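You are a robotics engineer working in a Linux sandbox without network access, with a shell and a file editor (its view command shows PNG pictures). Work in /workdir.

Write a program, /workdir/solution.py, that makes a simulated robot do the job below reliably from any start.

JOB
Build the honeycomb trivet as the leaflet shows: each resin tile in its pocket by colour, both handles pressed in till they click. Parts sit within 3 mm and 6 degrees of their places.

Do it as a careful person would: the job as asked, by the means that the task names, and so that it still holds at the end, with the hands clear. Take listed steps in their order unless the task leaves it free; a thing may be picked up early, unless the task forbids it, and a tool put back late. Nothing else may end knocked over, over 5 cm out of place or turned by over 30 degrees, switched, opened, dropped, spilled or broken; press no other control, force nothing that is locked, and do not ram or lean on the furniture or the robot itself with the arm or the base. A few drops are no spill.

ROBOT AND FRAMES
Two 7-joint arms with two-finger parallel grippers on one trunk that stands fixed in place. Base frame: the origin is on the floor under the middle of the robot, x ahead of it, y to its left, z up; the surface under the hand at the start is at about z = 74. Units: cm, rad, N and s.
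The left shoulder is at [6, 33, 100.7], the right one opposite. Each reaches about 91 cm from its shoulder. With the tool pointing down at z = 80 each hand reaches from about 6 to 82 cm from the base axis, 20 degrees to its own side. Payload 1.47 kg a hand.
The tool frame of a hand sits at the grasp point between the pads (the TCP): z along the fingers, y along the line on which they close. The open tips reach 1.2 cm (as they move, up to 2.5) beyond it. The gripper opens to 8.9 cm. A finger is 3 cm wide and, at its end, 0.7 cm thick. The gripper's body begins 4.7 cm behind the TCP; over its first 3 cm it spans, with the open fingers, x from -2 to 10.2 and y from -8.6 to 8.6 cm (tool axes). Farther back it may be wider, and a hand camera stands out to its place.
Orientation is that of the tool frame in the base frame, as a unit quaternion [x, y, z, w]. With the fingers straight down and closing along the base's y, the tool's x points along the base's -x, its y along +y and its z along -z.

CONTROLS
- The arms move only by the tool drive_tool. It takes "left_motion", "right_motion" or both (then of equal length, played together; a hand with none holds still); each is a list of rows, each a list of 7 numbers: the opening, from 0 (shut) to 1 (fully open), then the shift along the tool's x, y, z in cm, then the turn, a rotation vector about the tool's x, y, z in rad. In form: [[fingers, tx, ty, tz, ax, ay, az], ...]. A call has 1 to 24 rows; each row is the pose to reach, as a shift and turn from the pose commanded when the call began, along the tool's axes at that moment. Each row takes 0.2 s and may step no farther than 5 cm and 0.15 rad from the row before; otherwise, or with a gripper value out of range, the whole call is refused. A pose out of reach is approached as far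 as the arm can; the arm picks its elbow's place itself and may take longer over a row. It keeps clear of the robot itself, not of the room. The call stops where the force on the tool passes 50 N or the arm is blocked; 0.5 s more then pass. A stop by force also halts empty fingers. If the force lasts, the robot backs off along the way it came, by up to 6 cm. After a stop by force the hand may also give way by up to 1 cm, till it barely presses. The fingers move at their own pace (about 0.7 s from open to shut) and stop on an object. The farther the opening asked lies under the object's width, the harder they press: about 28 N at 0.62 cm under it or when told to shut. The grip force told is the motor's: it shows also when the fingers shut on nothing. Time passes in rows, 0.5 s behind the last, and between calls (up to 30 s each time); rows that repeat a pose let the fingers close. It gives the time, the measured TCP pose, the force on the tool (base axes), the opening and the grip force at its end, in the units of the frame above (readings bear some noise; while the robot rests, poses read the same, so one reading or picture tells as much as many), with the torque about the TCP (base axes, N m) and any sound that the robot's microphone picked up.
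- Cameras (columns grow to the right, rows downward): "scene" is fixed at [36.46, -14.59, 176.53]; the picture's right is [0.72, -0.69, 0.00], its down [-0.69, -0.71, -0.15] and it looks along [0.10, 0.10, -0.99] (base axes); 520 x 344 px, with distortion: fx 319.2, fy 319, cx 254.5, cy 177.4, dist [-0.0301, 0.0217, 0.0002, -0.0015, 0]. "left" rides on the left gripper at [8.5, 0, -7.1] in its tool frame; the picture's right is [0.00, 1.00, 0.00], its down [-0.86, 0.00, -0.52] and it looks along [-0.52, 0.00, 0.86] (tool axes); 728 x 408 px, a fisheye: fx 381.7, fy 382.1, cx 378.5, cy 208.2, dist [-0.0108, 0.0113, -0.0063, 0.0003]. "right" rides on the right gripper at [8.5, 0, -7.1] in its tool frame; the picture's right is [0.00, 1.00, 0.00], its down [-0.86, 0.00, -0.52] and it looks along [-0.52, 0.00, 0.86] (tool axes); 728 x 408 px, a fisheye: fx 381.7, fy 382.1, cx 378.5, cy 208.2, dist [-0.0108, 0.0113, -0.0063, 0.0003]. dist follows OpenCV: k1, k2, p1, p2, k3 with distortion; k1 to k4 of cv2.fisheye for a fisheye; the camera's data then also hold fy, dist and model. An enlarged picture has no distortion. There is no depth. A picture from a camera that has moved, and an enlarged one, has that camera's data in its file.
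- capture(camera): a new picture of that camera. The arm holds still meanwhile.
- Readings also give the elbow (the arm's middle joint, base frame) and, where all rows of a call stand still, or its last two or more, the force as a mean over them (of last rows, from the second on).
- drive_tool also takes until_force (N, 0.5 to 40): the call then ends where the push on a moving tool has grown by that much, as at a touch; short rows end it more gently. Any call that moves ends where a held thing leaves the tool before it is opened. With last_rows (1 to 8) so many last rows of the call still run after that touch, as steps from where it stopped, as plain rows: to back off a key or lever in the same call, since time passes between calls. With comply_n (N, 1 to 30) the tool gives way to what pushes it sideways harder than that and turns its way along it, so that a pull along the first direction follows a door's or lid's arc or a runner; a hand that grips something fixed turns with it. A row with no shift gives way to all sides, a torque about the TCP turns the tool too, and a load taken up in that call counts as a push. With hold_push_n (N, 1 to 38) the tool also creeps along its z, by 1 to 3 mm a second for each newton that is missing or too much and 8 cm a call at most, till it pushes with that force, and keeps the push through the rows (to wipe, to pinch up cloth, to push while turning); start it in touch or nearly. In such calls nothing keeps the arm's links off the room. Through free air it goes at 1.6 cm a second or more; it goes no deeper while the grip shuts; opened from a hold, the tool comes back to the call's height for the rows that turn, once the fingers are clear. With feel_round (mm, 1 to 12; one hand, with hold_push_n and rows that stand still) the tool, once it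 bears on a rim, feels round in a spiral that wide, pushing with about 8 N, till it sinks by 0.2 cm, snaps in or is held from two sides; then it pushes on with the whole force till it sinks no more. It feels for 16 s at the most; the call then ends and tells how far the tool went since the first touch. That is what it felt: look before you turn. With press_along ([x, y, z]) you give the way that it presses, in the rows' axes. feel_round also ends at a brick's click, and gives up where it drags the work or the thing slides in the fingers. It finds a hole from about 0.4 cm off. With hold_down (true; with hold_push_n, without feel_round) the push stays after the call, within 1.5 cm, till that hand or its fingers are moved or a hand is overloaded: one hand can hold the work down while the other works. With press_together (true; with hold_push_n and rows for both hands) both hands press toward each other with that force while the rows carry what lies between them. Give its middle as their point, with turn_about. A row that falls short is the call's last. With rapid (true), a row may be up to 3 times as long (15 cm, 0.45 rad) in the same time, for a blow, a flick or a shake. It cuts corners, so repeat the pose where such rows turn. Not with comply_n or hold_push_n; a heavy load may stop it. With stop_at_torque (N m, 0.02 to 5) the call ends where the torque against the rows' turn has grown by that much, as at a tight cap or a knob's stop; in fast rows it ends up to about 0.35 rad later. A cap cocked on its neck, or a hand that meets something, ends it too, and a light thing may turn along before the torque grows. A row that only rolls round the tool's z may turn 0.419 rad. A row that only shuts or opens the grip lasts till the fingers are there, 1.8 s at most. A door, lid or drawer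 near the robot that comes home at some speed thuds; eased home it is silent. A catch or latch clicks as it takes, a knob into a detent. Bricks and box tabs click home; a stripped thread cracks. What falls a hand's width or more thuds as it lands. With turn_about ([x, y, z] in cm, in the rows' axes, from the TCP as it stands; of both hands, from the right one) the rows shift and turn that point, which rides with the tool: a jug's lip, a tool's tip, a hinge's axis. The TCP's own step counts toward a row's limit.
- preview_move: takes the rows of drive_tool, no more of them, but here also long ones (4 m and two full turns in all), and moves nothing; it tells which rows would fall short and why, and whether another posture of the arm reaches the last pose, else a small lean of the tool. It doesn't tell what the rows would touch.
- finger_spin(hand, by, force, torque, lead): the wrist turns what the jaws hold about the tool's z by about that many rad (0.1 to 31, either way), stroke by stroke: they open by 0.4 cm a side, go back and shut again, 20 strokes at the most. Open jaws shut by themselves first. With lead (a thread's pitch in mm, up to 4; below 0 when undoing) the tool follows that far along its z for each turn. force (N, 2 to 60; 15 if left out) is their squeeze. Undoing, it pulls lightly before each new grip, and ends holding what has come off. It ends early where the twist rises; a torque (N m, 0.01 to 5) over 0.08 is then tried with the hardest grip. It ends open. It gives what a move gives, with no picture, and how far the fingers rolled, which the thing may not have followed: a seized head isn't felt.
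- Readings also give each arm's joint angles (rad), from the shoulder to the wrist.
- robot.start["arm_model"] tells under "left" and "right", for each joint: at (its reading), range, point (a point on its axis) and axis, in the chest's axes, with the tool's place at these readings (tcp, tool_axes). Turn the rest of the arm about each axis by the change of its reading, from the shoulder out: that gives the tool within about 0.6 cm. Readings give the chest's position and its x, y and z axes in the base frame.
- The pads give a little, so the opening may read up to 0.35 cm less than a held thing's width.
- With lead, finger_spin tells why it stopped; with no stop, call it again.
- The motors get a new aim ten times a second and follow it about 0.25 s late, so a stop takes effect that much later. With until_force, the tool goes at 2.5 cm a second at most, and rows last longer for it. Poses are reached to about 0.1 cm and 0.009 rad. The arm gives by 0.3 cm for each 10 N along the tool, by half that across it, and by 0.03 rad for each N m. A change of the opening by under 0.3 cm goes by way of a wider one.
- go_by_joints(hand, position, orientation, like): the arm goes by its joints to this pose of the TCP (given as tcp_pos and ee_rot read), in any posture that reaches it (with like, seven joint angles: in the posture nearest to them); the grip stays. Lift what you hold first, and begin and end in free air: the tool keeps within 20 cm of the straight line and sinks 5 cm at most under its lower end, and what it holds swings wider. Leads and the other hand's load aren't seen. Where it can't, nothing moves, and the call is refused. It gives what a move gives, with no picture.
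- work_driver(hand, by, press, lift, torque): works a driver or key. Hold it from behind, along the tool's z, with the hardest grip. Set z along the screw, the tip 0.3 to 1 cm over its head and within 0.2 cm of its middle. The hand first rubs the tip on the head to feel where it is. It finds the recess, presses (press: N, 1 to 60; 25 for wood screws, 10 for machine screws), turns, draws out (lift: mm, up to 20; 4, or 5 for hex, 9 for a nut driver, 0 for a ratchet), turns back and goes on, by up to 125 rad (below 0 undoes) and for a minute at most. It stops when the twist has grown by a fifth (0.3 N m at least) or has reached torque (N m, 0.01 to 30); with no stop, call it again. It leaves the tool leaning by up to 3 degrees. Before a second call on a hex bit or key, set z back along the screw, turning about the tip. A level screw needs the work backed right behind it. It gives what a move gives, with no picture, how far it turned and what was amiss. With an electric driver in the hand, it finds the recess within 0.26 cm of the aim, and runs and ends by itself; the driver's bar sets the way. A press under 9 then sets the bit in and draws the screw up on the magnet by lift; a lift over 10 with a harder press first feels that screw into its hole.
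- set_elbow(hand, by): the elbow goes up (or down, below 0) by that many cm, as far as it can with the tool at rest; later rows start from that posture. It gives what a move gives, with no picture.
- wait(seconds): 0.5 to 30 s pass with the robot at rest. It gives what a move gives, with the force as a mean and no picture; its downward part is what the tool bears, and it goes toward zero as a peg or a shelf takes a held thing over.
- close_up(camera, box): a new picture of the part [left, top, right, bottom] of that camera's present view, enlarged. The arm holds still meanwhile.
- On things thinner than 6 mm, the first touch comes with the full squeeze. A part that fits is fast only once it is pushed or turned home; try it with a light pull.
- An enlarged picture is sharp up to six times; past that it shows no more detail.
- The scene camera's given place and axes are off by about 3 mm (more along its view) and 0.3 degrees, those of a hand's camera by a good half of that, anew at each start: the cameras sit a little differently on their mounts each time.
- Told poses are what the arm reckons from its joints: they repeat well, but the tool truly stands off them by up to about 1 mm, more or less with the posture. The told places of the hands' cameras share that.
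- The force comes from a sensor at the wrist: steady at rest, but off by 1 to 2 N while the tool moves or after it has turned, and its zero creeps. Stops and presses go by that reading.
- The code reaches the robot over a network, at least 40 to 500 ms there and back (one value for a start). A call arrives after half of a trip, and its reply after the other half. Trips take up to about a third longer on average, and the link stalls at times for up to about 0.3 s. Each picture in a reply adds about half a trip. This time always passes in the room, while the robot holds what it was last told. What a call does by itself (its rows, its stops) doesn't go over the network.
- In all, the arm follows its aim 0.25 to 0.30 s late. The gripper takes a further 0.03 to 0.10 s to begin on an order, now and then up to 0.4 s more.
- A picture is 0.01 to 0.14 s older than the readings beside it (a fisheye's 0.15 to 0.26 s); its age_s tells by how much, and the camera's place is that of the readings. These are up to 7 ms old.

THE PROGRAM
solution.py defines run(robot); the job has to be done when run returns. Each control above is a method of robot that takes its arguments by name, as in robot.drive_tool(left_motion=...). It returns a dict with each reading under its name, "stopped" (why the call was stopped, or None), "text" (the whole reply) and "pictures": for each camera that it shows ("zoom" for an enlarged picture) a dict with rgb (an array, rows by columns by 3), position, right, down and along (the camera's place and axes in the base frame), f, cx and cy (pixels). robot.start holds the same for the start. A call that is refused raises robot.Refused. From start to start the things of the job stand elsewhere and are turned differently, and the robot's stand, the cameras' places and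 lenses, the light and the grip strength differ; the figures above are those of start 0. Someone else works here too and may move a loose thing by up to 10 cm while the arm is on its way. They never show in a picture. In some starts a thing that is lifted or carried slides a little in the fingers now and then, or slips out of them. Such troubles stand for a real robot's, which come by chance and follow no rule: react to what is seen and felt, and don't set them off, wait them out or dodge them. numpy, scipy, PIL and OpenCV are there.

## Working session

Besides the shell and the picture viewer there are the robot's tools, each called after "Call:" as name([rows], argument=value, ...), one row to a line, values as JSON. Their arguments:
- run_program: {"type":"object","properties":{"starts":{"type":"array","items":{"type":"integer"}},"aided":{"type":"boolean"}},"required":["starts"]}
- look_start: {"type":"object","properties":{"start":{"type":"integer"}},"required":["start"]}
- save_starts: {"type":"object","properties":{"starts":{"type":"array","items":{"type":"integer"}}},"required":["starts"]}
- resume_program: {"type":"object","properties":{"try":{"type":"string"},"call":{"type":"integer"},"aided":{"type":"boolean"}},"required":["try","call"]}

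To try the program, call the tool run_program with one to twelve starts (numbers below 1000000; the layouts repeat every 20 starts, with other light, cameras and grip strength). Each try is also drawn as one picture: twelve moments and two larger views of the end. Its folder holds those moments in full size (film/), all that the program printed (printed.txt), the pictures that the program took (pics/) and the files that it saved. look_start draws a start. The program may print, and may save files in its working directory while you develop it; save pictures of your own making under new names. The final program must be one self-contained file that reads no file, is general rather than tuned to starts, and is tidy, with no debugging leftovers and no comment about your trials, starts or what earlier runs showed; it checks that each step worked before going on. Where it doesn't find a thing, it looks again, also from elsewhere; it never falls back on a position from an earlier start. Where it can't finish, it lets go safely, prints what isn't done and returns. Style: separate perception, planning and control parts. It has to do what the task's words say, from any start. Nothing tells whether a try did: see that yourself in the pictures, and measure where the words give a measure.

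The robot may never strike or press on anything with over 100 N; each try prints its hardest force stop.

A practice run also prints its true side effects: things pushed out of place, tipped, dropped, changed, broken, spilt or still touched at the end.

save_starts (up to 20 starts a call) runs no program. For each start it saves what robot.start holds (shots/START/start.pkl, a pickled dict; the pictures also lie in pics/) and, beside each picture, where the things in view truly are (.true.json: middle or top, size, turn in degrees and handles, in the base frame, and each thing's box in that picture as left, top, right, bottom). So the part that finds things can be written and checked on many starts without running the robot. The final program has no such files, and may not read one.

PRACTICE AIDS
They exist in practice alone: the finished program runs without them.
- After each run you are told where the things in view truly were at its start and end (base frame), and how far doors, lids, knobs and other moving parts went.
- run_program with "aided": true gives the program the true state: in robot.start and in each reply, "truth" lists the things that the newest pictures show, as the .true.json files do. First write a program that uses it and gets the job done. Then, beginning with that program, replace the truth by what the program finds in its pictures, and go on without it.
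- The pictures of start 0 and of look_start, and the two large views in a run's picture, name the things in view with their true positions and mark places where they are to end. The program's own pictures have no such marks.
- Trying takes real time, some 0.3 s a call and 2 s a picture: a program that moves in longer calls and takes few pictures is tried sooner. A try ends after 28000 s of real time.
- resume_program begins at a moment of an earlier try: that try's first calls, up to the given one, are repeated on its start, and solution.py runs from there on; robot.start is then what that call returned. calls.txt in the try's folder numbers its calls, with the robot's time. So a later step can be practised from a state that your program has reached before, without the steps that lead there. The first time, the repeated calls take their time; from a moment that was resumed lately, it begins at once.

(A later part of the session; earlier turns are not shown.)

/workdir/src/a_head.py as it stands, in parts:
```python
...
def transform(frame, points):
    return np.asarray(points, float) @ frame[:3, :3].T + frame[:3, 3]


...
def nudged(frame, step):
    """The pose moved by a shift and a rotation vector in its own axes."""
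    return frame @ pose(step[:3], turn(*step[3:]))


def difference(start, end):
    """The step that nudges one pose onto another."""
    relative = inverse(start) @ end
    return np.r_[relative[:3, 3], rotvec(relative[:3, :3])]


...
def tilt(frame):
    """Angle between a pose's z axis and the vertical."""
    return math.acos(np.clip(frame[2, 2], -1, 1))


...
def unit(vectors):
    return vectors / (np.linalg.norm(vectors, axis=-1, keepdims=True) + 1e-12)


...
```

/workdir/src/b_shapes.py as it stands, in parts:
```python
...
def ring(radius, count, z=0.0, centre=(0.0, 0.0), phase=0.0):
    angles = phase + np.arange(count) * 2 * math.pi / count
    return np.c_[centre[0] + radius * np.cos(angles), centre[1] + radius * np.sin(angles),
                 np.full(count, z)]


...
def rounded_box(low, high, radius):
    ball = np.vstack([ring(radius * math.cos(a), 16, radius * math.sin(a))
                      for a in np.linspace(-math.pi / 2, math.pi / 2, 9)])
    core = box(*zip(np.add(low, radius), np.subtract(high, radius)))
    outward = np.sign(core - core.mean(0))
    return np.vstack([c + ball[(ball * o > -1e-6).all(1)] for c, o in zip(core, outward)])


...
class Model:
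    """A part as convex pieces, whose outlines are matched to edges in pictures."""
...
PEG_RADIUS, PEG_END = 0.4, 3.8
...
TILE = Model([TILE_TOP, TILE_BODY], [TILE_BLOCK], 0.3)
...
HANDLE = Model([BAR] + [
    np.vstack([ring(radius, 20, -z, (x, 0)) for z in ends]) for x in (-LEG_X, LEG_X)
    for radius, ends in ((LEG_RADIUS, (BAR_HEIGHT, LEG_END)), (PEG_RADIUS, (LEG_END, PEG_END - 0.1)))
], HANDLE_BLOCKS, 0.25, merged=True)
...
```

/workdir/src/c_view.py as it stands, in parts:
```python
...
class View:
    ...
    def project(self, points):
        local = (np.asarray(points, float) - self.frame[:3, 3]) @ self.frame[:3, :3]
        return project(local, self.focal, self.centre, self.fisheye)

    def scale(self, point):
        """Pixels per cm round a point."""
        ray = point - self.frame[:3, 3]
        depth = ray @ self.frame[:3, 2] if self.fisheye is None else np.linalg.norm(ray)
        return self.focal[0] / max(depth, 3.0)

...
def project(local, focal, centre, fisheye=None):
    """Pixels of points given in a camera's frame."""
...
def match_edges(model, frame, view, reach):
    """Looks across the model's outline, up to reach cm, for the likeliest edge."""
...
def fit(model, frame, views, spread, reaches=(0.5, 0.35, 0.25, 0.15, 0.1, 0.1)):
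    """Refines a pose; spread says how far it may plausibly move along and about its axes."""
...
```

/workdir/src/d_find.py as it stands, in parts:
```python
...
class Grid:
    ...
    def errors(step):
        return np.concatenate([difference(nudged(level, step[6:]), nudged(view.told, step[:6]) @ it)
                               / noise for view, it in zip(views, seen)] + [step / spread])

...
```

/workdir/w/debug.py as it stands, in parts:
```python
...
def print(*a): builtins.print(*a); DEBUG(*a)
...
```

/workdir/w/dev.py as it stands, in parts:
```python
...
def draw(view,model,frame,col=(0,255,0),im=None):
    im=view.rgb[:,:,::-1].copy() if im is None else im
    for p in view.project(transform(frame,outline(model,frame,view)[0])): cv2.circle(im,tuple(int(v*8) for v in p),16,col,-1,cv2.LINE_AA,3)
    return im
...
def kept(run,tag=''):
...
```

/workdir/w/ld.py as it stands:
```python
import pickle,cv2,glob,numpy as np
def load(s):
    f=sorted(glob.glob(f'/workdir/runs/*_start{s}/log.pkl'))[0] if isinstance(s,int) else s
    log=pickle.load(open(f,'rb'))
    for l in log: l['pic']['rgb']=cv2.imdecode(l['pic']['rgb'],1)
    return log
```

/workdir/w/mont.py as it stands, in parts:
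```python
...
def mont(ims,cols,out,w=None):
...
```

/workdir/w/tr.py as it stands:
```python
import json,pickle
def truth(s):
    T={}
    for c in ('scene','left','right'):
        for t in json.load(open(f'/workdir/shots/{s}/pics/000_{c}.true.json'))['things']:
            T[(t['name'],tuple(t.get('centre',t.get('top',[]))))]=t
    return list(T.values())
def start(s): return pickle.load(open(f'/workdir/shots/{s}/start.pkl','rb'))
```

```bash
cd /workdir; cut -c1-170 runs/012_start12/debug.txt
```

```text
base [53.95  4.   76.6 ] -89.96
base [53.96  3.98 76.6 ] -90.05
handle [61.57 39.8  75.29] 1.47 0.7
orange tile [48.44 34.31 76.94] 0.0 0.96
red tile [65.97 23.23 76.89] 0.0 0.97
yellow tile [58.37 22.91 76.88] 0.0 0.93
green tile [37.4  18.47 75.99] 0.0 0.93
purple tile [37.06 -3.03 75.96] 0.0 0.97
black tile [ 65.21 -13.59  76.87] 0.0 0.93
blue tile [ 57.3  -15.21  76.84] 0.0 0.99
handle [ 61.83 -24.    78.93] 0.02 0.63
yellow tile left lean 0.0 0.0 0.05
 pre [-0.09  0.09 -0.03  0.01 -0.   -0.  ] 0.94 32 0.67
 grip 4.81 [ 0.01 -0.   -0.03]
 held [-0.08  0.02  0.05  0.    0.   -0.01] 0.99 18
 base [ 0.02 -0.05 -0.01] 0.91 232
 in [-0.01 -0.04  0.    0.    0.   -0.  ] 0.0
 base [ 0.01  0.06 -0.01] 0.93 374
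 seen 0.08 0.02
orange tile left lean 0.0 0.0 0.18
 pre [-0.06  0.06 -0.1   0.   -0.01 -0.  ] 0.97 32 0.82
 grip 4.81 [ 0.05 -0.01  0.  ]
 held [-0.08  0.06  0.07 -0.    0.   -0.  ] 0.97 17
 base [ 0.04 -0.07  0.01] 0.82 195
 in [ 0.04  0.02 -0.01  0.   -0.   -0.  ] 0.0
 base [-0.03  0.06  0.02] 0.97 344
 seen 0.08 0.01 0.06 0.02
blue tile right lean 0.0 0.0 0.19
 pre [-0.02  0.07 -0.03  0.   -0.   -0.  ] 1.0 32 1.0
 grip 4.81 [-0.01  0.07  0.03]
 held [-0.09 -0.12  0.32 -0.1  -0.    0.  ] 0.81 17
 base [-0.05  0.04 -0.01] 0.75 189
 held [-0.03 -0.09  0.14 -0.01  0.01  0.  ] 0.82 17
 base [0.01 0.04 0.02] 0.69 188
 in [-0.13  0.02 -0.99 -0.    0.   -0.  ] 0.4
 held [ 0.02 -0.05  0.01 -0.    0.01  0.  ] 0.82 17
 base [-0.    0.   -0.01] 0.68 189
 in [-0.1   0.02 -0.92 -0.   -0.    0.  ] 0.4
 held [ 0.03  0.05 -0.   -0.    0.   -0.  ] 0.86 17
 base [-0.01  0.01  0.  ] 0.67 189
 in [-0.09  0.   -1.   -0.    0.   -0.  ] 0.4
SETBACK the blue tile wouldn't go in []
blue tile None
base again [ 0.11 -0.21  0.07  0.    0.   -0.  ] 0.89
blue tile [ 40.76 -14.62  75.97] 0.0 0.93
blue tile left lean 0.0 0.0 0.18
 pre [-0.09  0.06  0.08 -0.01  0.   -0.  ] 0.92 32 1.0
 grip 4.81 [ 0.06 -0.05 -0.08]
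 held [-0.08 -0.04  0.24 -0.09 -0.    0.  ] 0.81 17
 base [-0.08  0.08 -0.09] 0.82 193
 RIM [ 0.1   0.01 -0.67 -0.   -0.   -0.  ]
 in [ 0.22 -0.02 -0.58 -0.   -0.   -0.01] 0.0
 held [-0.   -0.07  0.09 -0.01  0.    0.  ] 0.86 17
 base [-0.03  0.06  0.06] 0.72 190
 in [-0.03  0.03 -0.91  0.    0.   -0.  ] 0.4
 held [-0.03 -0.03  0.01  0.    0.01 -0.  ] 0.81 17
 base [ 0.01 -0.02 -0.02] 0.73 192
 in [-0.06  0.04 -0.97  0.    0.    0.  ] 0.4
SETBACK the blue tile wouldn't go in []
blue tile None
base again [ 0.07 -0.12  0.06  0.    0.   -0.  ] 0.89
blue tile [ 40.94 -14.67  75.99] 0.0 0.96
blue tile left lean 0.0 0.0 0.19
 pre [-0.09  0.05  0.05 -0.   -0.    0.  ] 0.95 32 1.0
 grip 4.81 [ 0.03 -0.03 -0.04]
 held [-0.07 -0.1   0.27 -0.11  0.    0.01] 0.81 17
 base [-0.07  0.09 -0.09] 0.83 190
 held [-0.   -0.06  0.09 -0.01  0.    0.  ] 0.84 17
 base [0.   0.04 0.05] 0.74 190
 in [-0.08  0.02 -0.88  0.   -0.    0.  ] 0.4
 held [ 0.02  0.01  0.02 -0.    0.    0.  ] 0.86 17
 base [-0.02 -0.07 -0.03] 0.76 190
 in [-0.02 -0.02 -0.94  0.    0.   -0.  ] 0.4
 held [-0.01 -0.03 -0.02  0.    0.    0.  ] 0.82 17
 base [0.02 0.08 0.02] 0.73 190
 in [-0.02  0.04 -0.9  -0.   -0.   -0.  ] 0.4
SETBACK the blue tile wouldn't go in []
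blue tile None
red tile left lean 0.0 0.0 0.18
 pre [-0.09  0.06 -0.04  0.    0.    0.  ] 0.93 32 0.78
 grip 4.81 [ 0.03 -0.   -0.01]
 held [-0.06 -0.07  0.25 -0.07  0.    0.  ] 0.82 17
 base [-0.   -0.08 -0.03] 0.88 174
 in [ 0.04  0.02 -0.34  0.    0.01 -0.  ] 0.0
 base [ 0.    0.05 -0.  ] 0.92 306
 seen 0.08 0.01 0.07 0.02 0.07 0.06
purple tile left lean 0.0 0.0 0.18
 pre [-0.07  0.05  0.06 -0.    0.01 -0.  ] 1.0 32 0.88
 grip 4.81 [0.01 0.04 0.  ]
 held [-0.13  0.13 -0.01  0.   -0.01  0.  ] 0.97 17
 base [ 0.06 -0.06 -0.01] 0.88 115
 in [ 0.02  0.01 -0.01  0.   -0.   -0.  ] 0.0
 base [-0.03  0.06  0.01] 0.94 267
 seen 0.09 0.01 0.07 0.02 0.03 0.04 0.08 0.01
black tile right lean 0.0 0.0 0.18
 pre [-0.02  0.07 -0.07  0.01 -0.    0.  ] 0.92 32 0.31
 grip 4.81 [-0.02  0.01 -0.03]
 held [-0.03 -0.05  0.03 -0.    0.    0.  ] 0.98 18
 base [-0.01  0.02 -0.03] 0.87 80
 in [-0.05 -0.04  0.04 -0.    0.   -0.  ] 0.0
 base [-0.01 -0.03  0.04] 0.93 235
 seen 0.06 0.01 0.04 0.03 0.05 0.05 0.08 0.03 0.12 0.04
green tile right lean 0.0 0.63 2.65
 pre [-0.04  0.12 -0.14  0.   -0.01  0.  ] 0.86 32 1.0
 grip 4.81 [ 0.02  0.01 -0.06]
 held [-0.07 -0.04  0.11 -0.    0.01  0.  ] 1.0 18
 base [-0.01  0.03 -0.02] 0.9 122
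 held [ 0.09 -0.01  0.03 -0.   -0.   -0.  ] 0.98 18
 base [ 0.01 -0.04 -0.03] 0.87 153
 in [-0.02 -0.01 -0.53 -0.   -0.   -0.01] 0.6
 base [0.01 0.   0.03] 0.91 208
 seen 0.06 0.01 0.08 0.02 0.05 0.05 0.08 0.04 0.19 0.09 0.1 0.04
handle left lean 0.32 0.0 0.29
 pre [ 0.09  0.1   0.   -0.    0.   -0.02] 0.86 22 0.48
 grip 1.39 [ 0.02 -0.04  0.04]
 held [ 0.05 -0.39  0.38 -0.04 -0.01  0.01] 0.87 14
 pre [ 0.16 -0.27 -0.29  0.   -0.01  0.01] 0.98 16 0.09
 grip 1.59 [-0.02 -0.04 -0.01]
SETBACK the handle isn't in the fingers as it should be []
handle None
base again [ 0.08 -0.09  0.11  0.   -0.   -0.  ] 0.89
blue tile [ 40.9  -14.82  76.04] 0.0 0.98
handle [ 61.84 -24.01  78.93] 0.03 0.78
handle [38.07  0.   77.79] 0.0 0.63
handle left lean 0.0 0.0 0.0
 pre [ 0.11 -0.02 -0.04  0.01 -0.01 -0.  ] 0.98 20 0.89
 grip 1.59 [-0.06 -0.01 -0.05]
 held [-0.04 -0.05  0.01  0.   -0.    0.  ] 1.0 8
 base [-0.07  0.11 -0.04] 0.95 98
 touch [-0.08  0.01 -0.34  0.   -0.    0.  ] []
 in [-0.04  0.04  0.15  0.   -0.01 -0.  ] ['snap']
 tug 0.0 0.3
 held [ 0.05  0.    0.01  0.   -0.   -0.  ] 1.0 7
 base [-0.   -0.    0.01] 0.95 98
 touch [-0.05 -0.07 -0.53  0.    0.    0.  ] []
 in [-0.09  0.02  0.16 -0.   -0.01 -0.01] ['snap']
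 tug -0.3 0.7
 held [-0.05 -0.   -0.04 -0.   -0.   -0.  ] 1.0 7
 base [ 0.01 -0.06 -0.02] 0.95 98
 touch [ 0.02  0.01 -0.49 -0.    0.   -0.  ] []
 in [-0.1   0.05  0.19 -0.   -0.01 -0.01] ['snap']
 tug -0.1 0.7
SETBACK the handle wouldn't go in ['snap', 'pop', 'snap', 'pop', 'snap', 'pop', 'snap', 'pop', 'snap', 'pop', 'snap', 'pop']
handle [37.44 16.81 80.45] 0.0 0.58
handle left lean 0.0 0.0 0.0
 pre [ 0.03  0.33  0.02  0.   -0.   -0.  ] 0.35 20 0.0
SETBACK the handle isn't where it was ['snap', 'pop', 'snap', 'pop', 'snap', 'pop', 'snap', 'pop', 'snap', 'pop', 'snap', 'pop']
handle None
handle right lean 0.02 0.0 0.12
 pre [ 0.17  0.   -0.22 -0.   -0.02 -0.  ] 1.0 20 0.79
 grip 1.59 [-0.05 -0.01 -0.02]
 held [ 0.07  0.06  0.11 -0.    0.01 -0.01] 1.0 7
 base [-0.06 -0.03 -0.05] 0.9 106
 touch [-0.01 -0.02 -0.48  0.   -0.   -0.  ] []
 in [-0.19 -0.    0.25 -0.01 -0.    0.  ] ['snap']
 tug 0.4 1.2
 held [-0.04 -0.03  0.05  0.   -0.01  0.  ] 1.0 7
 base [ 0.01 -0.05  0.02] 0.92 114
 touch [ 0.08 -0.04 -0.48 -0.   -0.   -0.  ] []
 in [-0.24  0.02  0.26  0.    0.02  0.  ] ['snap']
 tug -0.1 1.7
 held [-0.03  0.    0.06  0.   -0.03 -0.  ] 1.0 7
 base [ 0.02 -0.07 -0.03] 0.91 111
 touch [ 0.07  0.01 -0.5  -0.   -0.    0.01] []
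 in [-0.26 -0.    0.25 -0.    0.02  0.01] ['snap']
 tug 0.4 1.1
SETBACK the handle wouldn't go in ['snap', 'pop', 'snap', 'pop', 'snap', 'pop', 'snap', 'pop', 'snap', 'pop', 'snap', 'pop', 'snap', 'pop', 'snap', 'pop', 'snap', 'pop', 
handle [38.22 18.23 81.69] 0.01 0.77
handle left lean 0.01 0.0 0.0
 pre [ 0.23  0.07 -0.23 -0.   -0.02 -0.  ] 0.98 20 0.81
 grip 1.59 [ 0.01  0.   -0.03]
 held [ 0.06  0.09  0.09 -0.    0.01 -0.  ] 1.0 7
 base [ 0.1  -0.14  0.01] 0.93 80
 touch [ 0.    0.01 -0.5  -0.   -0.   -0.  ] []
 in [-0.23 -0.02  0.18 -0.01  0.   -0.  ] ['snap']
 tug 0.0 0.3
 held [ 0.01 -0.    0.06 -0.   -0.01  0.  ] 1.0 8
 base [-0.05 -0.06  0.01] 0.96 78
 touch [ 0.02 -0.02 -0.53 -0.    0.    0.  ] []
 in [-0.22 -0.01  0.16 -0.    0.01 -0.01] ['snap']
 tug -0.2 0.5
 held [-0.04  0.01  0.02  0.   -0.02 -0.  ] 1.0 8
 base [-0.03 -0.05  0.  ] 0.95 78
 touch [ 0.05  0.02 -0.52  0.    0.   -0.  ] []
 in [-0.19 -0.03  0.18 -0.    0.01 -0.  ] ['snap']
 tug -0.4 0.2
SETBACK the handle wouldn't go in ['snap', 'pop', 'snap', 'pop', 'snap', 'pop', 'snap', 'pop', 'snap', 'pop', 'snap', 'pop', 'snap', 'pop', 'snap', 'pop', 'snap', 'pop', 
handle None
base again [-0.03 -0.11  0.08  0.    0.    0.  ] 0.91
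handle [38.05 18.16 77.85] 0.0 0.76
handle [ 53.17 -18.06  78.49] 0.0 0.64
handle right lean 0.0 0.0 0.0
 pre [ 0.14 -0.13 -0.04  0.   -0.02 -0.  ] 0.98 20 0.92
 grip 1.59 [ 0.01  0.01 -0.02]
 held [ 0.03  0.07  0.09 -0.    0.01 -0.  ] 1.0 7
 base [-0.09  0.12 -0.11] 0.91 111
 touch [ 0.03  0.01 -0.51 -0.   -0.   -0.  ] []
 in [-0.21 -0.    0.15 -0.01 -0.    0.  ] ['snap']
 tug 0.4 -0.1
 held [-0.   -0.03  0.01 -0.   -0.01  0.  ] 1.0 7
 base [ 0.02 -0.06 -0.01] 0.91 109
 touch [ 0.04  0.   -0.51 -0.   -0.   -0.  ] []
 in [-0.24 -0.01  0.17 -0.    0.   -0.01] ['snap']
 tug -0.4 2.1
 held [-0.04  0.03  0.04  0.   -0.01  0.  ] 1.0 7
 base [ 0.05 -0.04 -0.01] 0.91 105
 touch [ 0.02 -0.03 -0.52 -0.   -0.    0.  ] []
 in [-0.26  0.    0.17 -0.    0.01 -0.01] ['snap']
 tug 0.5 0.1
SETBACK the handle wouldn't go in ['snap', 'pop', 'snap', 'pop', 'snap', 'pop', 'snap', 'pop', 'snap', 'pop', 'snap', 'pop', 'snap', 'pop', 'snap', 'pop', 'snap', 'pop', 
handle None
END [True, True, False, True, True, True, True, False, False] ['snap', 'pop', 'snap', 'pop', 'snap', 'pop', 'snap', 'pop', 'snap', 'pop', 'snap', 'pop', 'snap', 'pop', 's
```

```bash
cd /workdir; cut -c1-170 runs/012_start19/debug.txt | tail -n +10; echo; cut -c1-170 runs/012_start7/debug.txt
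```

```text
black tile [ 65.04 -16.21  76.89] 0.0 0.99
handle [ 61.88 -23.92  78.99] 0.01 0.89
yellow tile left lean 0.01 0.0 0.05
 pre [ 0.    0.09 -0.02  0.    0.    0.  ] 0.95 32 0.38
 grip 4.8 [ 0.   -0.02 -0.05]
 held [ 0.01 -0.02  0.04  0.   -0.01  0.  ] 1.0 18
 base [-0.04  0.02  0.01] 0.9 233
 in [-0.01 -0.05 -0.02  0.   -0.   -0.  ] 0.0
 base [ 0.05 -0.02  0.01] 0.98 374
 seen 0.07 0.02
orange tile left lean 0.0 0.0 0.18
 pre [-0.    0.1  -0.07  0.   -0.    0.  ] 0.92 32 0.73
 grip 4.8 [0.01 0.02 0.03]
 held [-0.05  0.15 -0.02  0.01  0.    0.  ] 0.98 18
 base [ 0.01  0.01 -0.  ] 0.82 185
 in [-0.02  0.01  0.04  0.   -0.    0.  ] 0.0
 base [-0.    0.   -0.01] 0.98 352
 seen 0.08 0.01 0.06 0.02
blue tile right lean 0.01 0.0 0.18
 pre [-0.03 -0.01 -0.03 -0.   -0.01 -0.  ] 1.0 32 1.0
 grip 4.8 [-0.06  0.01 -0.04]
 held [-0.03 -0.05  0.34 -0.1   0.    0.  ] 0.84 17
 base [-0.21 -0.05  0.02] 0.85 189
 held [-0.   -0.13  0.12 -0.    0.01  0.  ] 0.79 17
 base [0.02 0.06 0.01] 0.76 189
 in [-0.11  0.02 -0.97 -0.    0.01 -0.  ] 0.4
 held [ 0.   -0.04  0.06 -0.    0.01  0.  ] 0.8 17
 base [-0.02  0.    0.02] 0.76 189
 held [-0.02  0.41 -0.42  0.11 -0.01 -0.  ] 1.0 18
 base [-0.04 -0.08 -0.06] 0.95 104
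 held [ 0.01  0.07  0.02  0.   -0.   -0.  ] 1.0 18
 base [0.01 0.   0.  ] 0.96 116
 in [ 0.01  0.06 -0.05  0.    0.   -0.01] 0.0
 base [ 0.02 -0.02 -0.01] 0.98 324
 seen 0.07 0.01 0.07 0.01 0.08 0.01
red tile left lean 0.0 0.0 0.18
 pre [ 0.01  0.1  -0.1   0.   -0.    0.  ] 0.95 32 0.82
 grip 4.8 [-0.01 -0.02  0.03]
 held [-0.02  0.1   0.04  0.01  0.    0.  ] 0.98 18
 base [0.21 0.04 0.01] 0.87 131
 in [-0.03 -0.04 -0.02 -0.    0.   -0.  ] 0.0
 base [ 0.02  0.06 -0.  ] 0.98 284
 seen 0.07 0.01 0.05 0.03 0.09 0.02 0.1 0.04
purple tile left lean 0.0 0.0 0.18
 pre [-0.07 -0.15 -0.01 -0.01  0.    0.  ] 0.98 32 1.0
 grip 4.8 [ 0.   -0.05  0.05]
 held [ 0.01  0.11 -0.06  0.01 -0.    0.01] 0.97 18
 base [-0.06 -0.05  0.01] 0.9 102
 RIM [-0.02  0.05 -0.49  0.   -0.   -0.  ]
 in [-0.81 -0.15  0.03 -0.   -0.    0.02] 0.0
 base [ 0.01 -0.18  0.  ] 0.39 256
SETBACK the base isn't where it was []
purple tile [48.74  0.53 77.9 ] 0.01 0.85
base again [-0.05  0.08  0.27 -0.   -0.   -0.01] 0.36
purple tile left lean 0.14 0.0 0.49
 pre [ 0.03  0.15 -0.06  0.01  0.    0.  ] 0.84 32 1.0
 grip 4.8 [ 0.07 -0.04 -0.04]
 held [ 0.    0.01  0.09 -0.   -0.    0.  ] 0.98 18
 base [ 0.01  0.13 -0.27] 0.93 96
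 in [-0.02 -0.04 -0.01  0.   -0.    0.  ] 0.0
 base [ 0.04  0.06 -0.  ] 0.97 245
 seen 0.09 0.01 0.07 0.02 0.08 0.02 0.1 0.02 0.08 0.01
black tile right lean 0.3 0.0 0.72
 pre [ 0.03 -0.04 -0.02 -0.   -0.   -0.  ] 0.03 32 0.0
SETBACK the black tile isn't where it was []
black tile None
base again [-0.06 -0.19  0.21 -0.   -0.   -0.  ] 0.73
black tile [ 55.47 -17.42  76.9 ] 0.0 0.99
black tile right lean 0.42 0.0 0.85
 pre [-0.07 -0.02 -0.01 -0.   -0.    0.  ] 0.96 33 1.0
 grip 4.8 [-0.01 -0.01 -0.1 ]
 held [-0.    0.02 -0.03 -0.   -0.    0.  ] 0.94 19
 base [-0.15  0.1  -0.25] 0.89 118
 in [ 0.01 -0.05  0.04  0.    0.   -0.  ] 0.0
 base [-0.03 -0.01 -0.01] 0.97 216
 seen 0.09 0.01 0.1 0.02 0.09 0.01 0.07 0.03 0.08 0.02 0.14 0.03
green tile left lean 0.16 0.63 3.49
 pre [ 0.02  0.11 -0.06 -0.01 -0.01 -0.  ] 0.91 32 1.0
 grip 4.8 [0.03 0.02 0.02]
 held [ 0.03 -0.09  0.13 -0.05  0.    0.  ] 0.76 19
 base [0.15 0.1  0.02] 0.9 82
 in [-0.17 -0.01 -0.78 -0.    0.   -0.  ] 0.8
 base [ 0.07 -0.    0.03] 0.98 187
 seen 0.09 0.01 0.08 0.02 0.08 0.02 0.1 0.02 0.04 0.07 0.11 0.09 0.08 0.02
handle left lean 0.0 0.0 0.0
 pre [ 0.16  0.   -0.15  0.   -0.02  0.  ] 1.0 20 0.93
 grip 1.6 [0.   0.05 0.02]
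 held [ 0.05  0.08  0.08 -0.    0.    0.  ] 1.0 7
 base [-0.04 -0.    0.01] 0.95 74
 touch [ 0.01  0.02 -0.45  0.    0.    0.  ] []
 in [-0.2  -0.    0.3   0.    0.    0.01] ['snap']
 tug -0.1 1.0
 held [-0.02 -0.01  0.1   0.   -0.02  0.01] 1.0 8
 base [-0.02 -0.04 -0.01] 0.98 68
 touch [ 0.03  0.04 -0.48  0.    0.    0.  ] []
 in [-0.18 -0.05  0.28 -0.01  0.   -0.01] ['snap']
 tug -0.1 0.1
 held [-0.01  0.02  0.14 -0.   -0.02 -0.  ] 1.0 7
 base [-0.03 -0.05  0.02] 0.97 70
 touch [ 0.06 -0.   -0.43 -0.    0.    0.  ] []
 in [-0.11 -0.01  0.26  0.    0.   -0.  ] ['snap']
 tug -0.2 1.2
SETBACK the handle wouldn't go in ['snap', 'pop', 'snap', 'pop', 'snap', 'pop', 'snap', 'pop', 'snap', 'pop', 'snap', 'pop']
handle [37.36 16.64 80.45] 0.1 0.58
handle left lean 0.1 0.0 0.0
 pre [ 0.14  0.18 -0.01  0.    0.   -0.01] 0.15 20 0.0
SETBACK the handle isn't where it was ['snap', 'pop', 'snap', 'pop', 'snap', 'pop', 'snap', 'pop', 'snap', 'pop', 'snap', 'pop']
handle None
base again [-0.06 -0.25  0.21  0.   -0.   -0.  ] 0.78
handle [ 61.88 -23.91  79.01] 0.01 0.87
handle [38.19 17.94 77.78] 0.0 0.8
handle left lean 0.0 0.0 0.0
 pre [ 0.14 -0.   -0.18  0.   -0.02  0.  ] 0.99 20 0.79
 grip 1.6 [-0.01 -0.   -0.03]
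 held [ 0.06  0.08  0.09 -0.    0.    0.  ] 1.0 8
 base [ 0.04  0.23 -0.21] 0.89 76
 touch [-0.   -0.01 -0.49  0.   -0.   -0.  ] []
 in [-0.23  0.01  0.25 -0.    0.01 -0.  ] ['snap']
 tug -0.1 0.7
 held [-0.01  0.    0.04  0.   -0.02  0.  ] 0.97 8
 base [-0.01 -0.05 -0.03] 0.96 68
 touch [-0.04 -0.04 -0.47  0.   -0.    0.  ] []
 in [-0.19 -0.07  0.21 -0.01 -0.   -0.01] ['snap']
 tug 0.1 0.3
 held [-0.01  0.02  0.07  0.   -0.01 -0.  ] 1.0 8
 base [-0.06 -0.05  0.03] 0.97 70
 touch [ 0.05 -0.01 -0.47 -0.   -0.    0.  ] []
 in [-0.28  0.    0.24  0.    0.01 -0.  ] ['snap']
 tug 0.1 0.6
SETBACK the handle wouldn't go in ['snap', 'pop', 'snap', 'pop', 'snap', 'pop', 'snap', 'pop', 'snap', 'pop', 'snap', 'pop', 'snap', 'pop', 'snap', 'pop', 'snap', 'pop', 
handle None
handle right lean 0.01 0.0 0.72
 pre [ 0.09  0.07 -0.19  0.   -0.01 -0.  ] 1.0 20 0.74
 grip 1.6 [-0.03 -0.03  0.03]
 held [ 0.03  0.06  0.07  0.   -0.01  0.  ] 1.0 7
 base [-0.18 -0.11 -0.04] 0.96 82
 touch [ 0.02 -0.03 -0.53  0.   -0.    0.  ] []
 in [-0.17  0.03  0.21 -0.    0.   -0.  ] ['snap']
 tug 0.1 1.8
 held [-0.04  0.01 -0.44  0.   -0.02  0.  ] 0.97 8
 base [ 0.05 -0.05 -0.  ] 0.99 68
 touch [-0.07 -0.05 -0.43 -0.01  0.   -0.01] []
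 in [-0.05 -0.02  0.17 -0.   -0.01  0.  ] ['snap']
 tug 0.0 2.5
 held [ 0.04  0.01  0.03  0.   -0.01  0.  ] 0.97 8
 base [ 0.02 -0.04 -0.02] 0.98 72
 touch [-0.04 -0.06 -0.43  0.   -0.    0.  ] []
 in [-0.11  0.04  0.17  0.01 -0.   -0.  ] ['snap']
 tug 0.0 2.3
SETBACK the handle wouldn't go in ['snap', 'pop', 'snap', 'pop', 'snap', 'pop', 'snap', 'pop', 'snap', 'pop', 'snap', 'pop', 'snap', 'pop', 'snap', 'pop', 'snap', 'pop', 
handle None
base again [ 0.18 -0.23  0.28  0.   -0.    0.  ] 0.75
handle None
handle [ 46.88 -13.04  76.11] 1.39 0.59
handle None
base again [ 0.12  0.05 -0.19  0.   -0.    0.  ] 0.65
handle [ 46.88 -13.01  76.16] 1.36 0.6
handle None
handle None
handle [ 47.16 -17.24  77.88] 0.2 0.6
handle left lean 0.2 0.0 0.27
 pre [ 0.03 -0.11  0.05 -0.   -0.01  0.02] 0.91 21 0.53
 grip 1.6 [ 0.    0.02 -0.02]
 held [ 0.1  -0.06 -0.09 -0.   -0.08  0.  ] 0.97 8
 base [-0.07  0.17 -0.05] 0.96 88
 touch [ 0.01  0.03 -0.43 -0.    0.    0.  ] []
 in [-0.27  0.04  0.3   0.   -0.01 -0.  ] ['snap']
 tug 0.3 0.7
 held [-0.24 -0.03  0.18 -0.   -0.01  0.  ] 1.0 8
 base [-0.   -0.06  0.01] 0.97 90
 touch [ 0.08 -0.01 -0.52  0.01  0.   -0.01] []
 in [-0.12  0.01  0.24 -0.   -0.   -0.  ] ['snap']
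 tug 0.1 0.9
 held [-0.01  0.02  0.06 -0.   -0.02 -0.  ] 1.0 8
 base [-0.03 -0.04 -0.01] 0.97 88
 touch [ 0.    0.01 -0.39  0.    0.    0.  ] []
 in [-0.11  0.04  0.21 -0.   -0.   -0.  ] ['snap']
 tug -0.1 1.0
SETBACK the handle wouldn't go in ['snap', 'pop', 'snap', 'pop', 'snap', 'pop', 'snap', 'pop', 'snap', 'pop', 'snap', 'pop', 'snap', 'pop', 'snap', 'pop', 'snap', 'pop', 
handle None
base again [-0.07 -0.26  0.25  0.   -0.    0.01] 0.76
handle [ 46.86 -13.01  75.72] 1.58 0.83
handle None
handle None
base again [ 0.14  0.07 -0.17  0.   -0.    0.  ] 0.69
handle [ 46.85 -13.01  75.72] 1.58 0.86
handle [37.9  21.03 77.79] 0.01 0.74
handle right lean 0.01 0.0 0.0
 pre [-0.06  0.19 -0.22  0.   -0.03  0.  ] 0.98 21 0.7
 grip 1.6 [-0.08 -0.03  0.03]
 held [-0.01 -0.01 -0.14 -0.   -0.    0.  ] 1.0 8
 base [-0.31  0.06 -0.11] 0.96 97
 touch [-0.11  0.03  0.16  0.   -0.    0.01] ['snap']
 tug -4.2 -0.8
 base [ 0.02 -0.06  0.03] 0.99 163
 seen 0.08 0.01 0.08 0.01 0.05 0.02 0.06 0.03 0.06 0.02 0.08 0.02 0.08 0.02 0.03 0.01
END [True, True, True, True, True, True, True, False, True] ['snap', 'pop', 'snap', 'pop', 'snap', 'pop', 'snap', 'pop', 'snap', 'pop', 'snap', 'pop', 'snap', 'pop', 'sna

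base [52.21 -3.15 76.6 ] -0.13
base [52.2  -3.23 76.6 ] -0.11
orange tile [47.04 33.12 76.42] 0.2 0.95
handle None
yellow tile [57.11 18.85 76.9 ] 0.0 0.98
green tile [42.32 18.02 76.46] 0.24 0.87
red tile [65.79 16.88 76.92] 0.0 0.97
blue tile [ 57.32 -20.21  76.92] 0.0 1.0
purple tile [ 46.04 -24.    76.92] 0.01 0.96
black tile [ 67.35 -23.71  76.89] 0.0 0.96
handle [ 61.87 -29.02  78.99] 0.0 0.81
base again [-0.05  0.01 -0.04  0.   -0.   -0.  ] 0.7
handle [ 61.84 -29.    79.02] 0.01 0.8
handle None
handle None
handle None
```

```bash
cd /workdir/w; cat mont.py; cat > t8.py <<'E'
from dev import *
K=kept('012_start12','held')
ims=[]
for i in (1,2,6,12):
    k=K[i]; v=k['views'][0]; print(k['file'],k['part'])
    m=TILE if 'tile' in k['part'] else HANDLE
    ims.append(v.rgb[:,:,::-1].copy())
    im=draw(v,m,k['guess'],(0,0,255)); 
    if k['frame'] is not None: im=draw(v,m,k['frame'],(0,255,0),im)
    ims.append(im)
mont(ims,4,'m.png',480)
E
OMP_NUM_THREADS=1 python t8.py
```

```text
import sys,cv2,numpy as np
def mont(ims,cols,out,w=None):
    ims=[cv2.imread(i) if isinstance(i,str) else i for i in ims]
    if w: ims=[cv2.resize(i,(w,int(i.shape[0]*w/i.shape[1])),interpolation=cv2.INTER_AREA) for i in ims]
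    W=max(i.shape[1] for i in ims); rows=[]
    for k in range(0,len(ims),cols):
        g=ims[k:k+cols]; H=max(i.shape[0] for i in g); r=np.zeros((H,W*cols,3),np.uint8)
        for j,i in enumerate(g): r[:i.shape[0],j*W:j*W+i.shape[1]]=i
        rows.append(r)
    cv2.imwrite(out,np.vstack(rows))
if __name__=='__main__':
    mont(sys.argv[3:],int(sys.argv[1]),'/workdir/w/m.png',int(sys.argv[2]))
k016_held.pkl orange tile
k019_held.pkl blue tile
k027_held.pkl blue tile
k037_held.pkl blue tile
```

View /workdir/w/m.png

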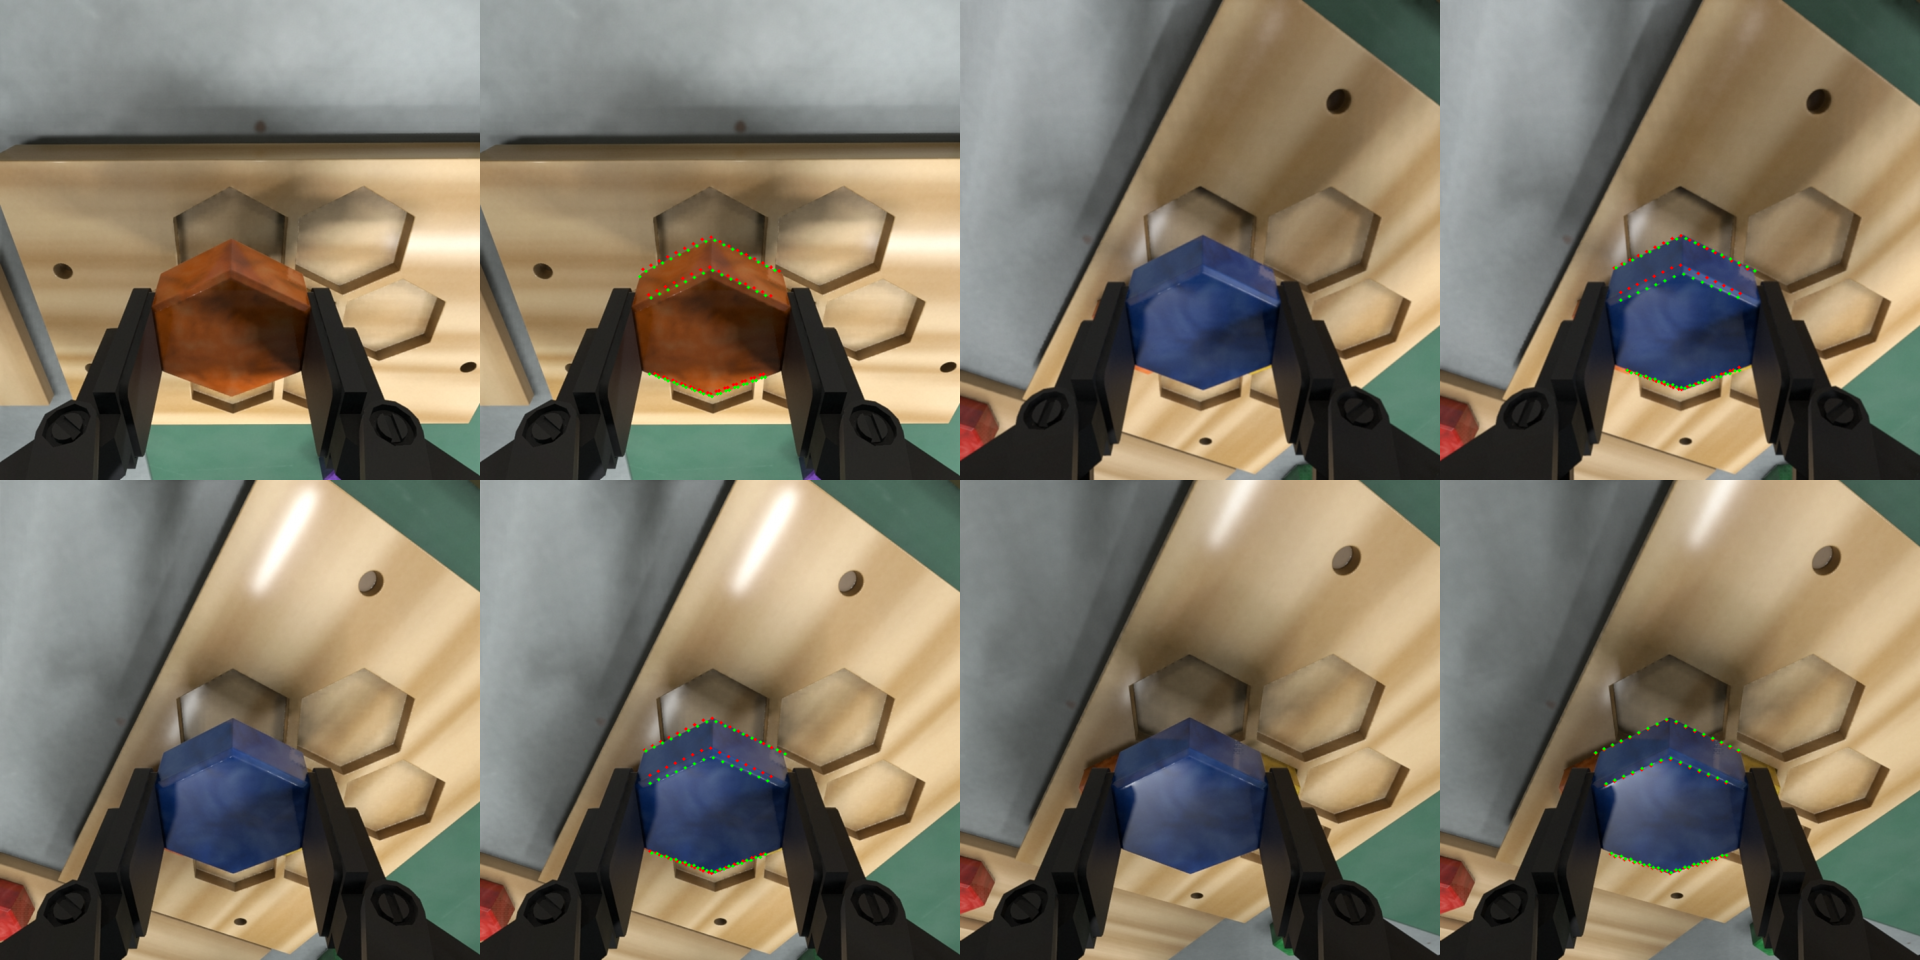

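```bash
cd /workdir/w; cat > t8.py <<'E'
from dev import *
K=[k for k in kept('012_start12','held')+kept('012_start12','pre') if k['part']=='handle']
K.sort(key=lambda k:k['file'])
ims=[]
for k in K[:6]+K[9:11]:
    v=k['views'][0]; print(k['file'],k['part'])
    m=HANDLE
    im=draw(v,m,k['guess'],(0,0,255)); 
    if k['frame'] is not None: im=draw(v,m,k['frame'],(0,255,0),im)
    ims.append(im)
mont(ims,4,'m.png',480)
E
OMP_NUM_THREADS=1 python t8.py
```

```text
k052_pre.pkl handle
k053_held.pkl handle
k054_pre.pkl handle
k055_held.pkl handle
k061_pre.pkl handle
k062_held.pkl handle
k068_pre.pkl handle
k069_held.pkl handle
```

View /workdir/w/m.png

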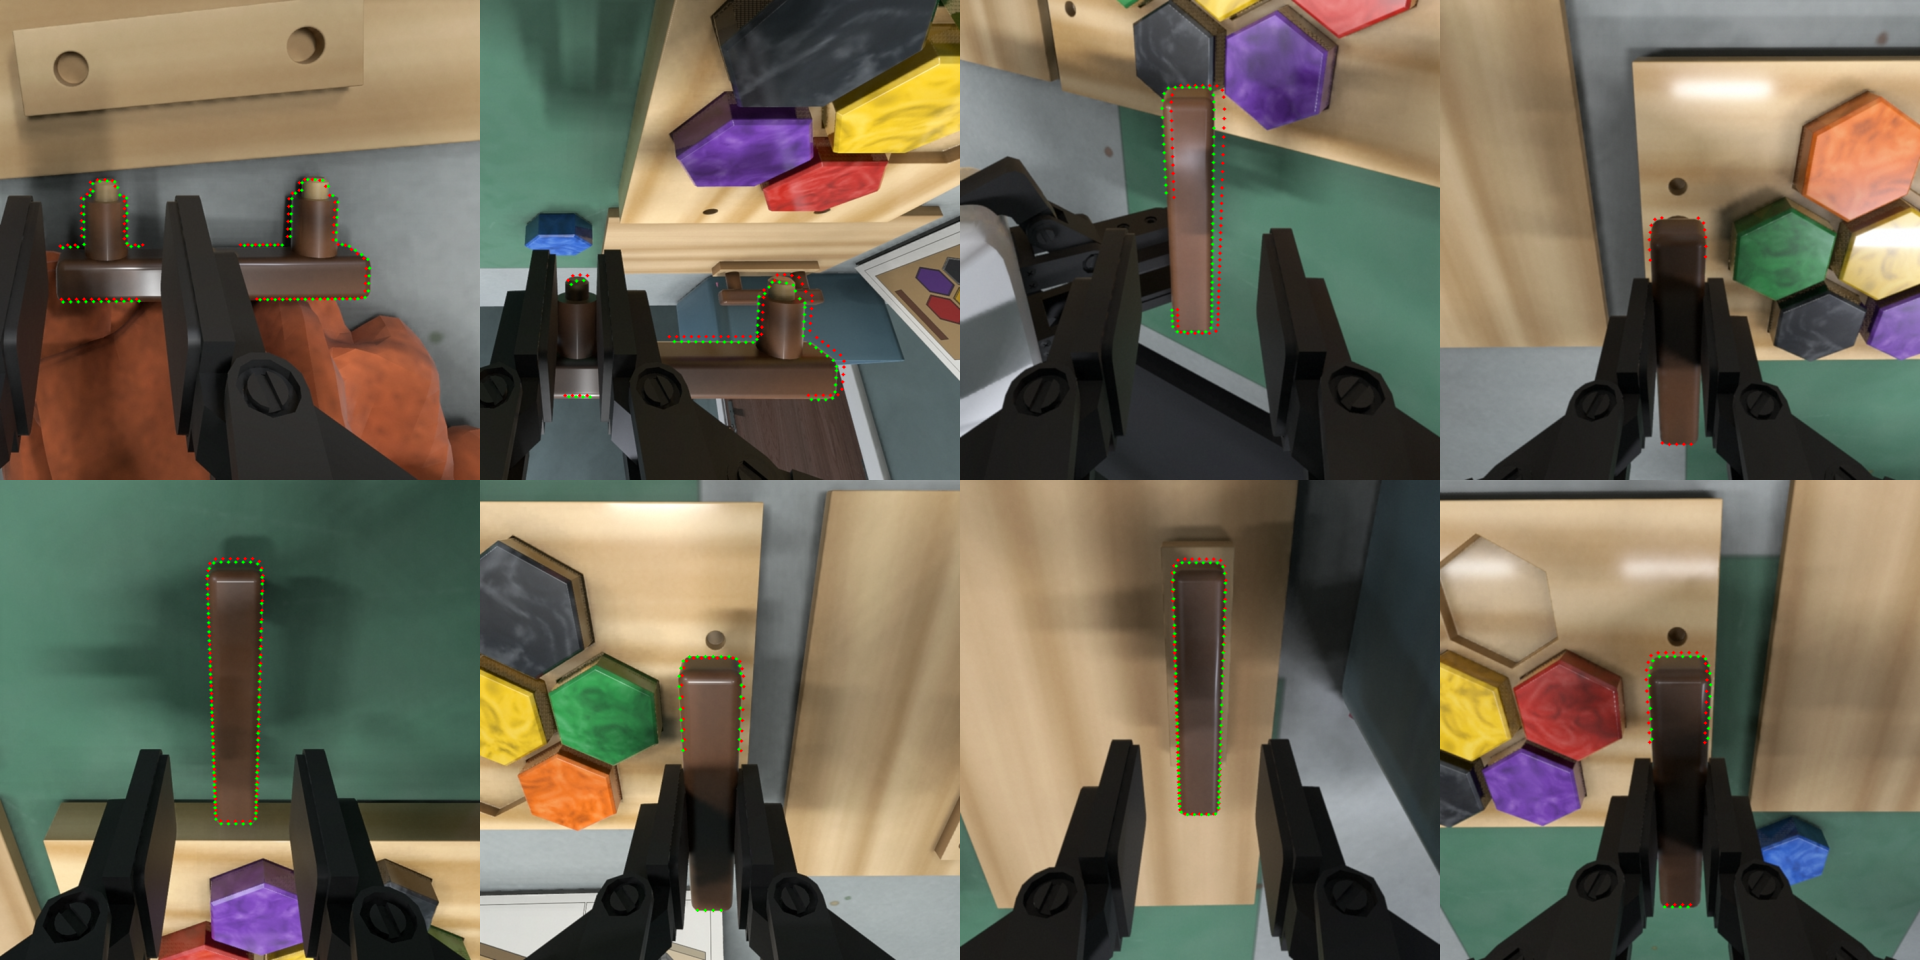

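```bash
cd /workdir/w; cat > t9.py <<'E'
from dev import *
K=[k for r in ('012_start12','012_start19') for k in kept(r,'pre') if k['part']=='handle']
E=[k for r in ('012_start12','012_start19','012_start7') for k in kept(r,'exam') if k['part']=='handle' and k['frame'] is not None]
def model(L,W,H,r):
    bar=rounded_box((-L/2,-W/2,-H),(L/2,W/2,0),r)
    return Model([bar]+HANDLE.pieces[1:],HANDLE.blocks,0.25,merged=True)
for L,W,H,r in [(10,1.6,1.4,.25),(10,1.6,1.4,.3),(10,1.6,1.4,.35),(10,1.6,1.4,.4),(10,1.6,1.4,.5),(10,1.6,1.3,.3),(10,1.6,1.2,.3),(10,1.6,1.2,.4)]:
    m=model(L,W,H,r); S=[];R=[]
    for k in K:
        if tilt(k['guess'])>0.1: continue
        f=fit(m,k['guess'],k['views'],(0.25,0.25,0.2,0.02,0.02,0.04))
        if f.support>0.8:
            S.append(difference(k['guess'],f.frame)); mt=match_edges(m,f.frame,k['views'][0],0.1); R.append(np.mean(abs(mt.errors(f.frame))))
    sup=[]
    for k in E:
        f=fit(m,k['frame'],k['views'],(1,1,1,.3,.3,.3)); sup.append(f.support)
    print(L,W,H,r,np.mean(S,0),round(np.mean(R),3),round(np.mean(sup),3),np.array(sup).round(2))
E
OMP_NUM_THREADS=1 python t9.py
```

```text
10 1.6 1.4 0.25 [ 0.124  0.022 -0.158  0.    -0.018  0.   ] 0.377 0.728 [0.69 0.63 0.65 0.63 0.58 0.76 0.76 0.61 0.91 0.87 0.59 0.86 0.8  0.59 0.59 0.77 0.82 0.86 0.73 0.81 0.79]
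10 1.6 1.4 0.3 [ 0.095  0.022 -0.104  0.001 -0.02   0.   ] 0.349 0.837 [0.67 0.81 0.83 0.89 0.56 0.92 0.97 0.81 0.95 0.96 0.58 0.93 0.98 0.55 0.59 0.91 0.92 0.93 0.94 0.96 0.92]
10 1.6 1.4 0.35 [ 0.098  0.022 -0.063  0.001 -0.018  0.   ] 0.335 0.868 [0.75 0.95 0.88 0.92 0.55 0.93 0.98 0.87 0.97 0.98 0.5  0.98 0.98 0.72 0.82 0.92 0.93 0.92 0.8  0.95 0.94]
10 1.6 1.4 0.4 [ 0.072  0.022 -0.014  0.001 -0.019  0.   ] 0.397 0.807 [0.76 0.92 0.9  0.89 0.45 0.94 0.96 0.88 0.81 0.8  0.47 0.84 0.92 0.69 0.72 0.86 0.84 0.81 0.76 0.86 0.88]
10 1.6 1.4 0.5 [ 0.026  0.021  0.073  0.001 -0.02   0.   ] 0.536 0.669 [0.68 0.77 0.76 0.56 0.47 0.65 0.64 0.63 0.76 0.77 0.47 0.76 0.62 0.71 0.74 0.66 0.63 0.73 0.55 0.75 0.75]
10 1.6 1.3 0.3 [ 0.101  0.022 -0.107  0.001 -0.019  0.   ] 0.356 0.837 [0.68 0.87 0.85 0.91 0.5  0.93 0.97 0.85 0.97 0.97 0.5  0.95 0.98 0.73 0.72 0.9  0.79 0.8  0.81 0.95 0.94]
10 1.6 1.2 0.3 [ 0.076  0.022 -0.098  0.001 -0.022  0.   ] 0.385 0.733 [0.57 0.78 0.7  0.84 0.45 0.77 0.81 0.74 0.82 0.78 0.47 0.81 0.8  0.83 0.65 0.79 0.77 0.79 0.61 0.8  0.81]
10 1.6 1.2 0.4 [ 0.025  0.022 -0.001  0.001 -0.024  0.   ] 0.427 0.688 [0.58 0.79 0.75 0.66 0.45 0.63 0.65 0.69 0.77 0.78 0.47 0.78 0.62 0.73 0.7  0.66 0.76 0.77 0.64 0.77 0.8 ]
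```

```bash
cd /workdir/w; cat > t9.py <<'E'
from dev import *
K=[k for r in ('012_start12','012_start19') for k in kept(r,'pre')+kept(r,'held') if k['part']=='handle' and k['frame'] is not None]
E=[k for r in ('012_start12','012_start19','012_start7') for k in kept(r,'exam') if k['part']=='handle' and k['frame'] is not None]
def model(p):
    L,W,H,r,lr,lx,le=p
    bar=rounded_box((-L/2,-W/2,-H),(L/2,W/2,0),r)
    return Model([bar]+[np.vstack([ring(radius, 20, -z, (x, 0)) for z in ends]) for x in (-lx, lx)
    for radius, ends in ((lr, (1.3, le)), (PEG_RADIUS, (le, le+0.5)))],HANDLE.blocks,0.15,merged=True)
p=np.array([10,1.6,1.4,.33,.7,3.4,3.2])
G=[]
for k in E+K[:3]:
    f=fit(model(p),k['frame'],k['views'],(.3,.3,.3,.1,.1,.1))
    if f.support>0.8: G.append([k['views'],f.frame,len(k['views'])])
print(len(G))
for it in range(3):
    m=model(p); data=[]
    for g in G:
        for v in g[0]:
            mt=match_edges(m,g[1],v,0.1); ok=mt.weights>0.8
            data.append((G.index(g) if 0 else [id(x) for x in G].index(id(g)),v,mt.edges[ok],v.scale(g[1][:3,3])))
    def sd(m,frame,v,px):
        d=[]
        for piece in m.pieces:
            P=v.project(transform(frame,piece)); c=P[cv2.convexHull(P.astype(np.float32),returnPoints=False)[:,0]]
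            s=np.roll(c,-1,0)-c; n=unit(np.c_[s[:,1],-s[:,0]])
            d.append((px@n.T-(n*c).sum(1)).max(1))
        return np.min(d,0)
    def res(x):
        m=model(p+x[:7]); r=[sd(m,nudged(G[i][1],x[7+6*i:13+6*i]),v,px)/sc/0.02 for i,v,px,sc in data]
        return np.concatenate(r+[x[7:]/np.tile([.2,.2,.2,.05,.05,.05],len(G)),[(p[0]+x[0]-10)*1000]])
    s=least_squares(res,np.zeros(7+6*len(G)),loss='soft_l1',diff_step=None,max_nfev=4,x_scale=0.1)
    p=p+s.x[:7]
    for i,g in enumerate(G): g[1]=nudged(g[1],s.x[7+6*i:13+6*i])
    print(p,np.median(abs(s.fun))*0.02)
ims=[]
for g in (G[0],G[4],G[7]):
    v=g[0][0]; im=draw(v,model(p),g[1]); c=v.project(transform(g[1],(0,0,-1.5))).astype(int); h=int(6*v.scale(g[1][:3,3]))
    ims.append(cv2.resize(im[max(c[1]-h,0):c[1]+h,max(c[0]-h,0):c[0]+h],(640,640)))
mont(ims,3,'m.png')
E
time OMP_NUM_THREADS=1 python t9.py
```

```text
19
[9.963 1.574 1.399 0.303 0.684 3.396 3.216] 0.00489600430297414
[9.962 1.571 1.402 0.303 0.68  3.397 3.22 ] 0.004707044829890773
[9.962 1.571 1.401 0.303 0.679 3.397 3.22 ] 0.004681713006631437
real	0m18.474s
user	0m17.954s
sys	0m0.467s
```

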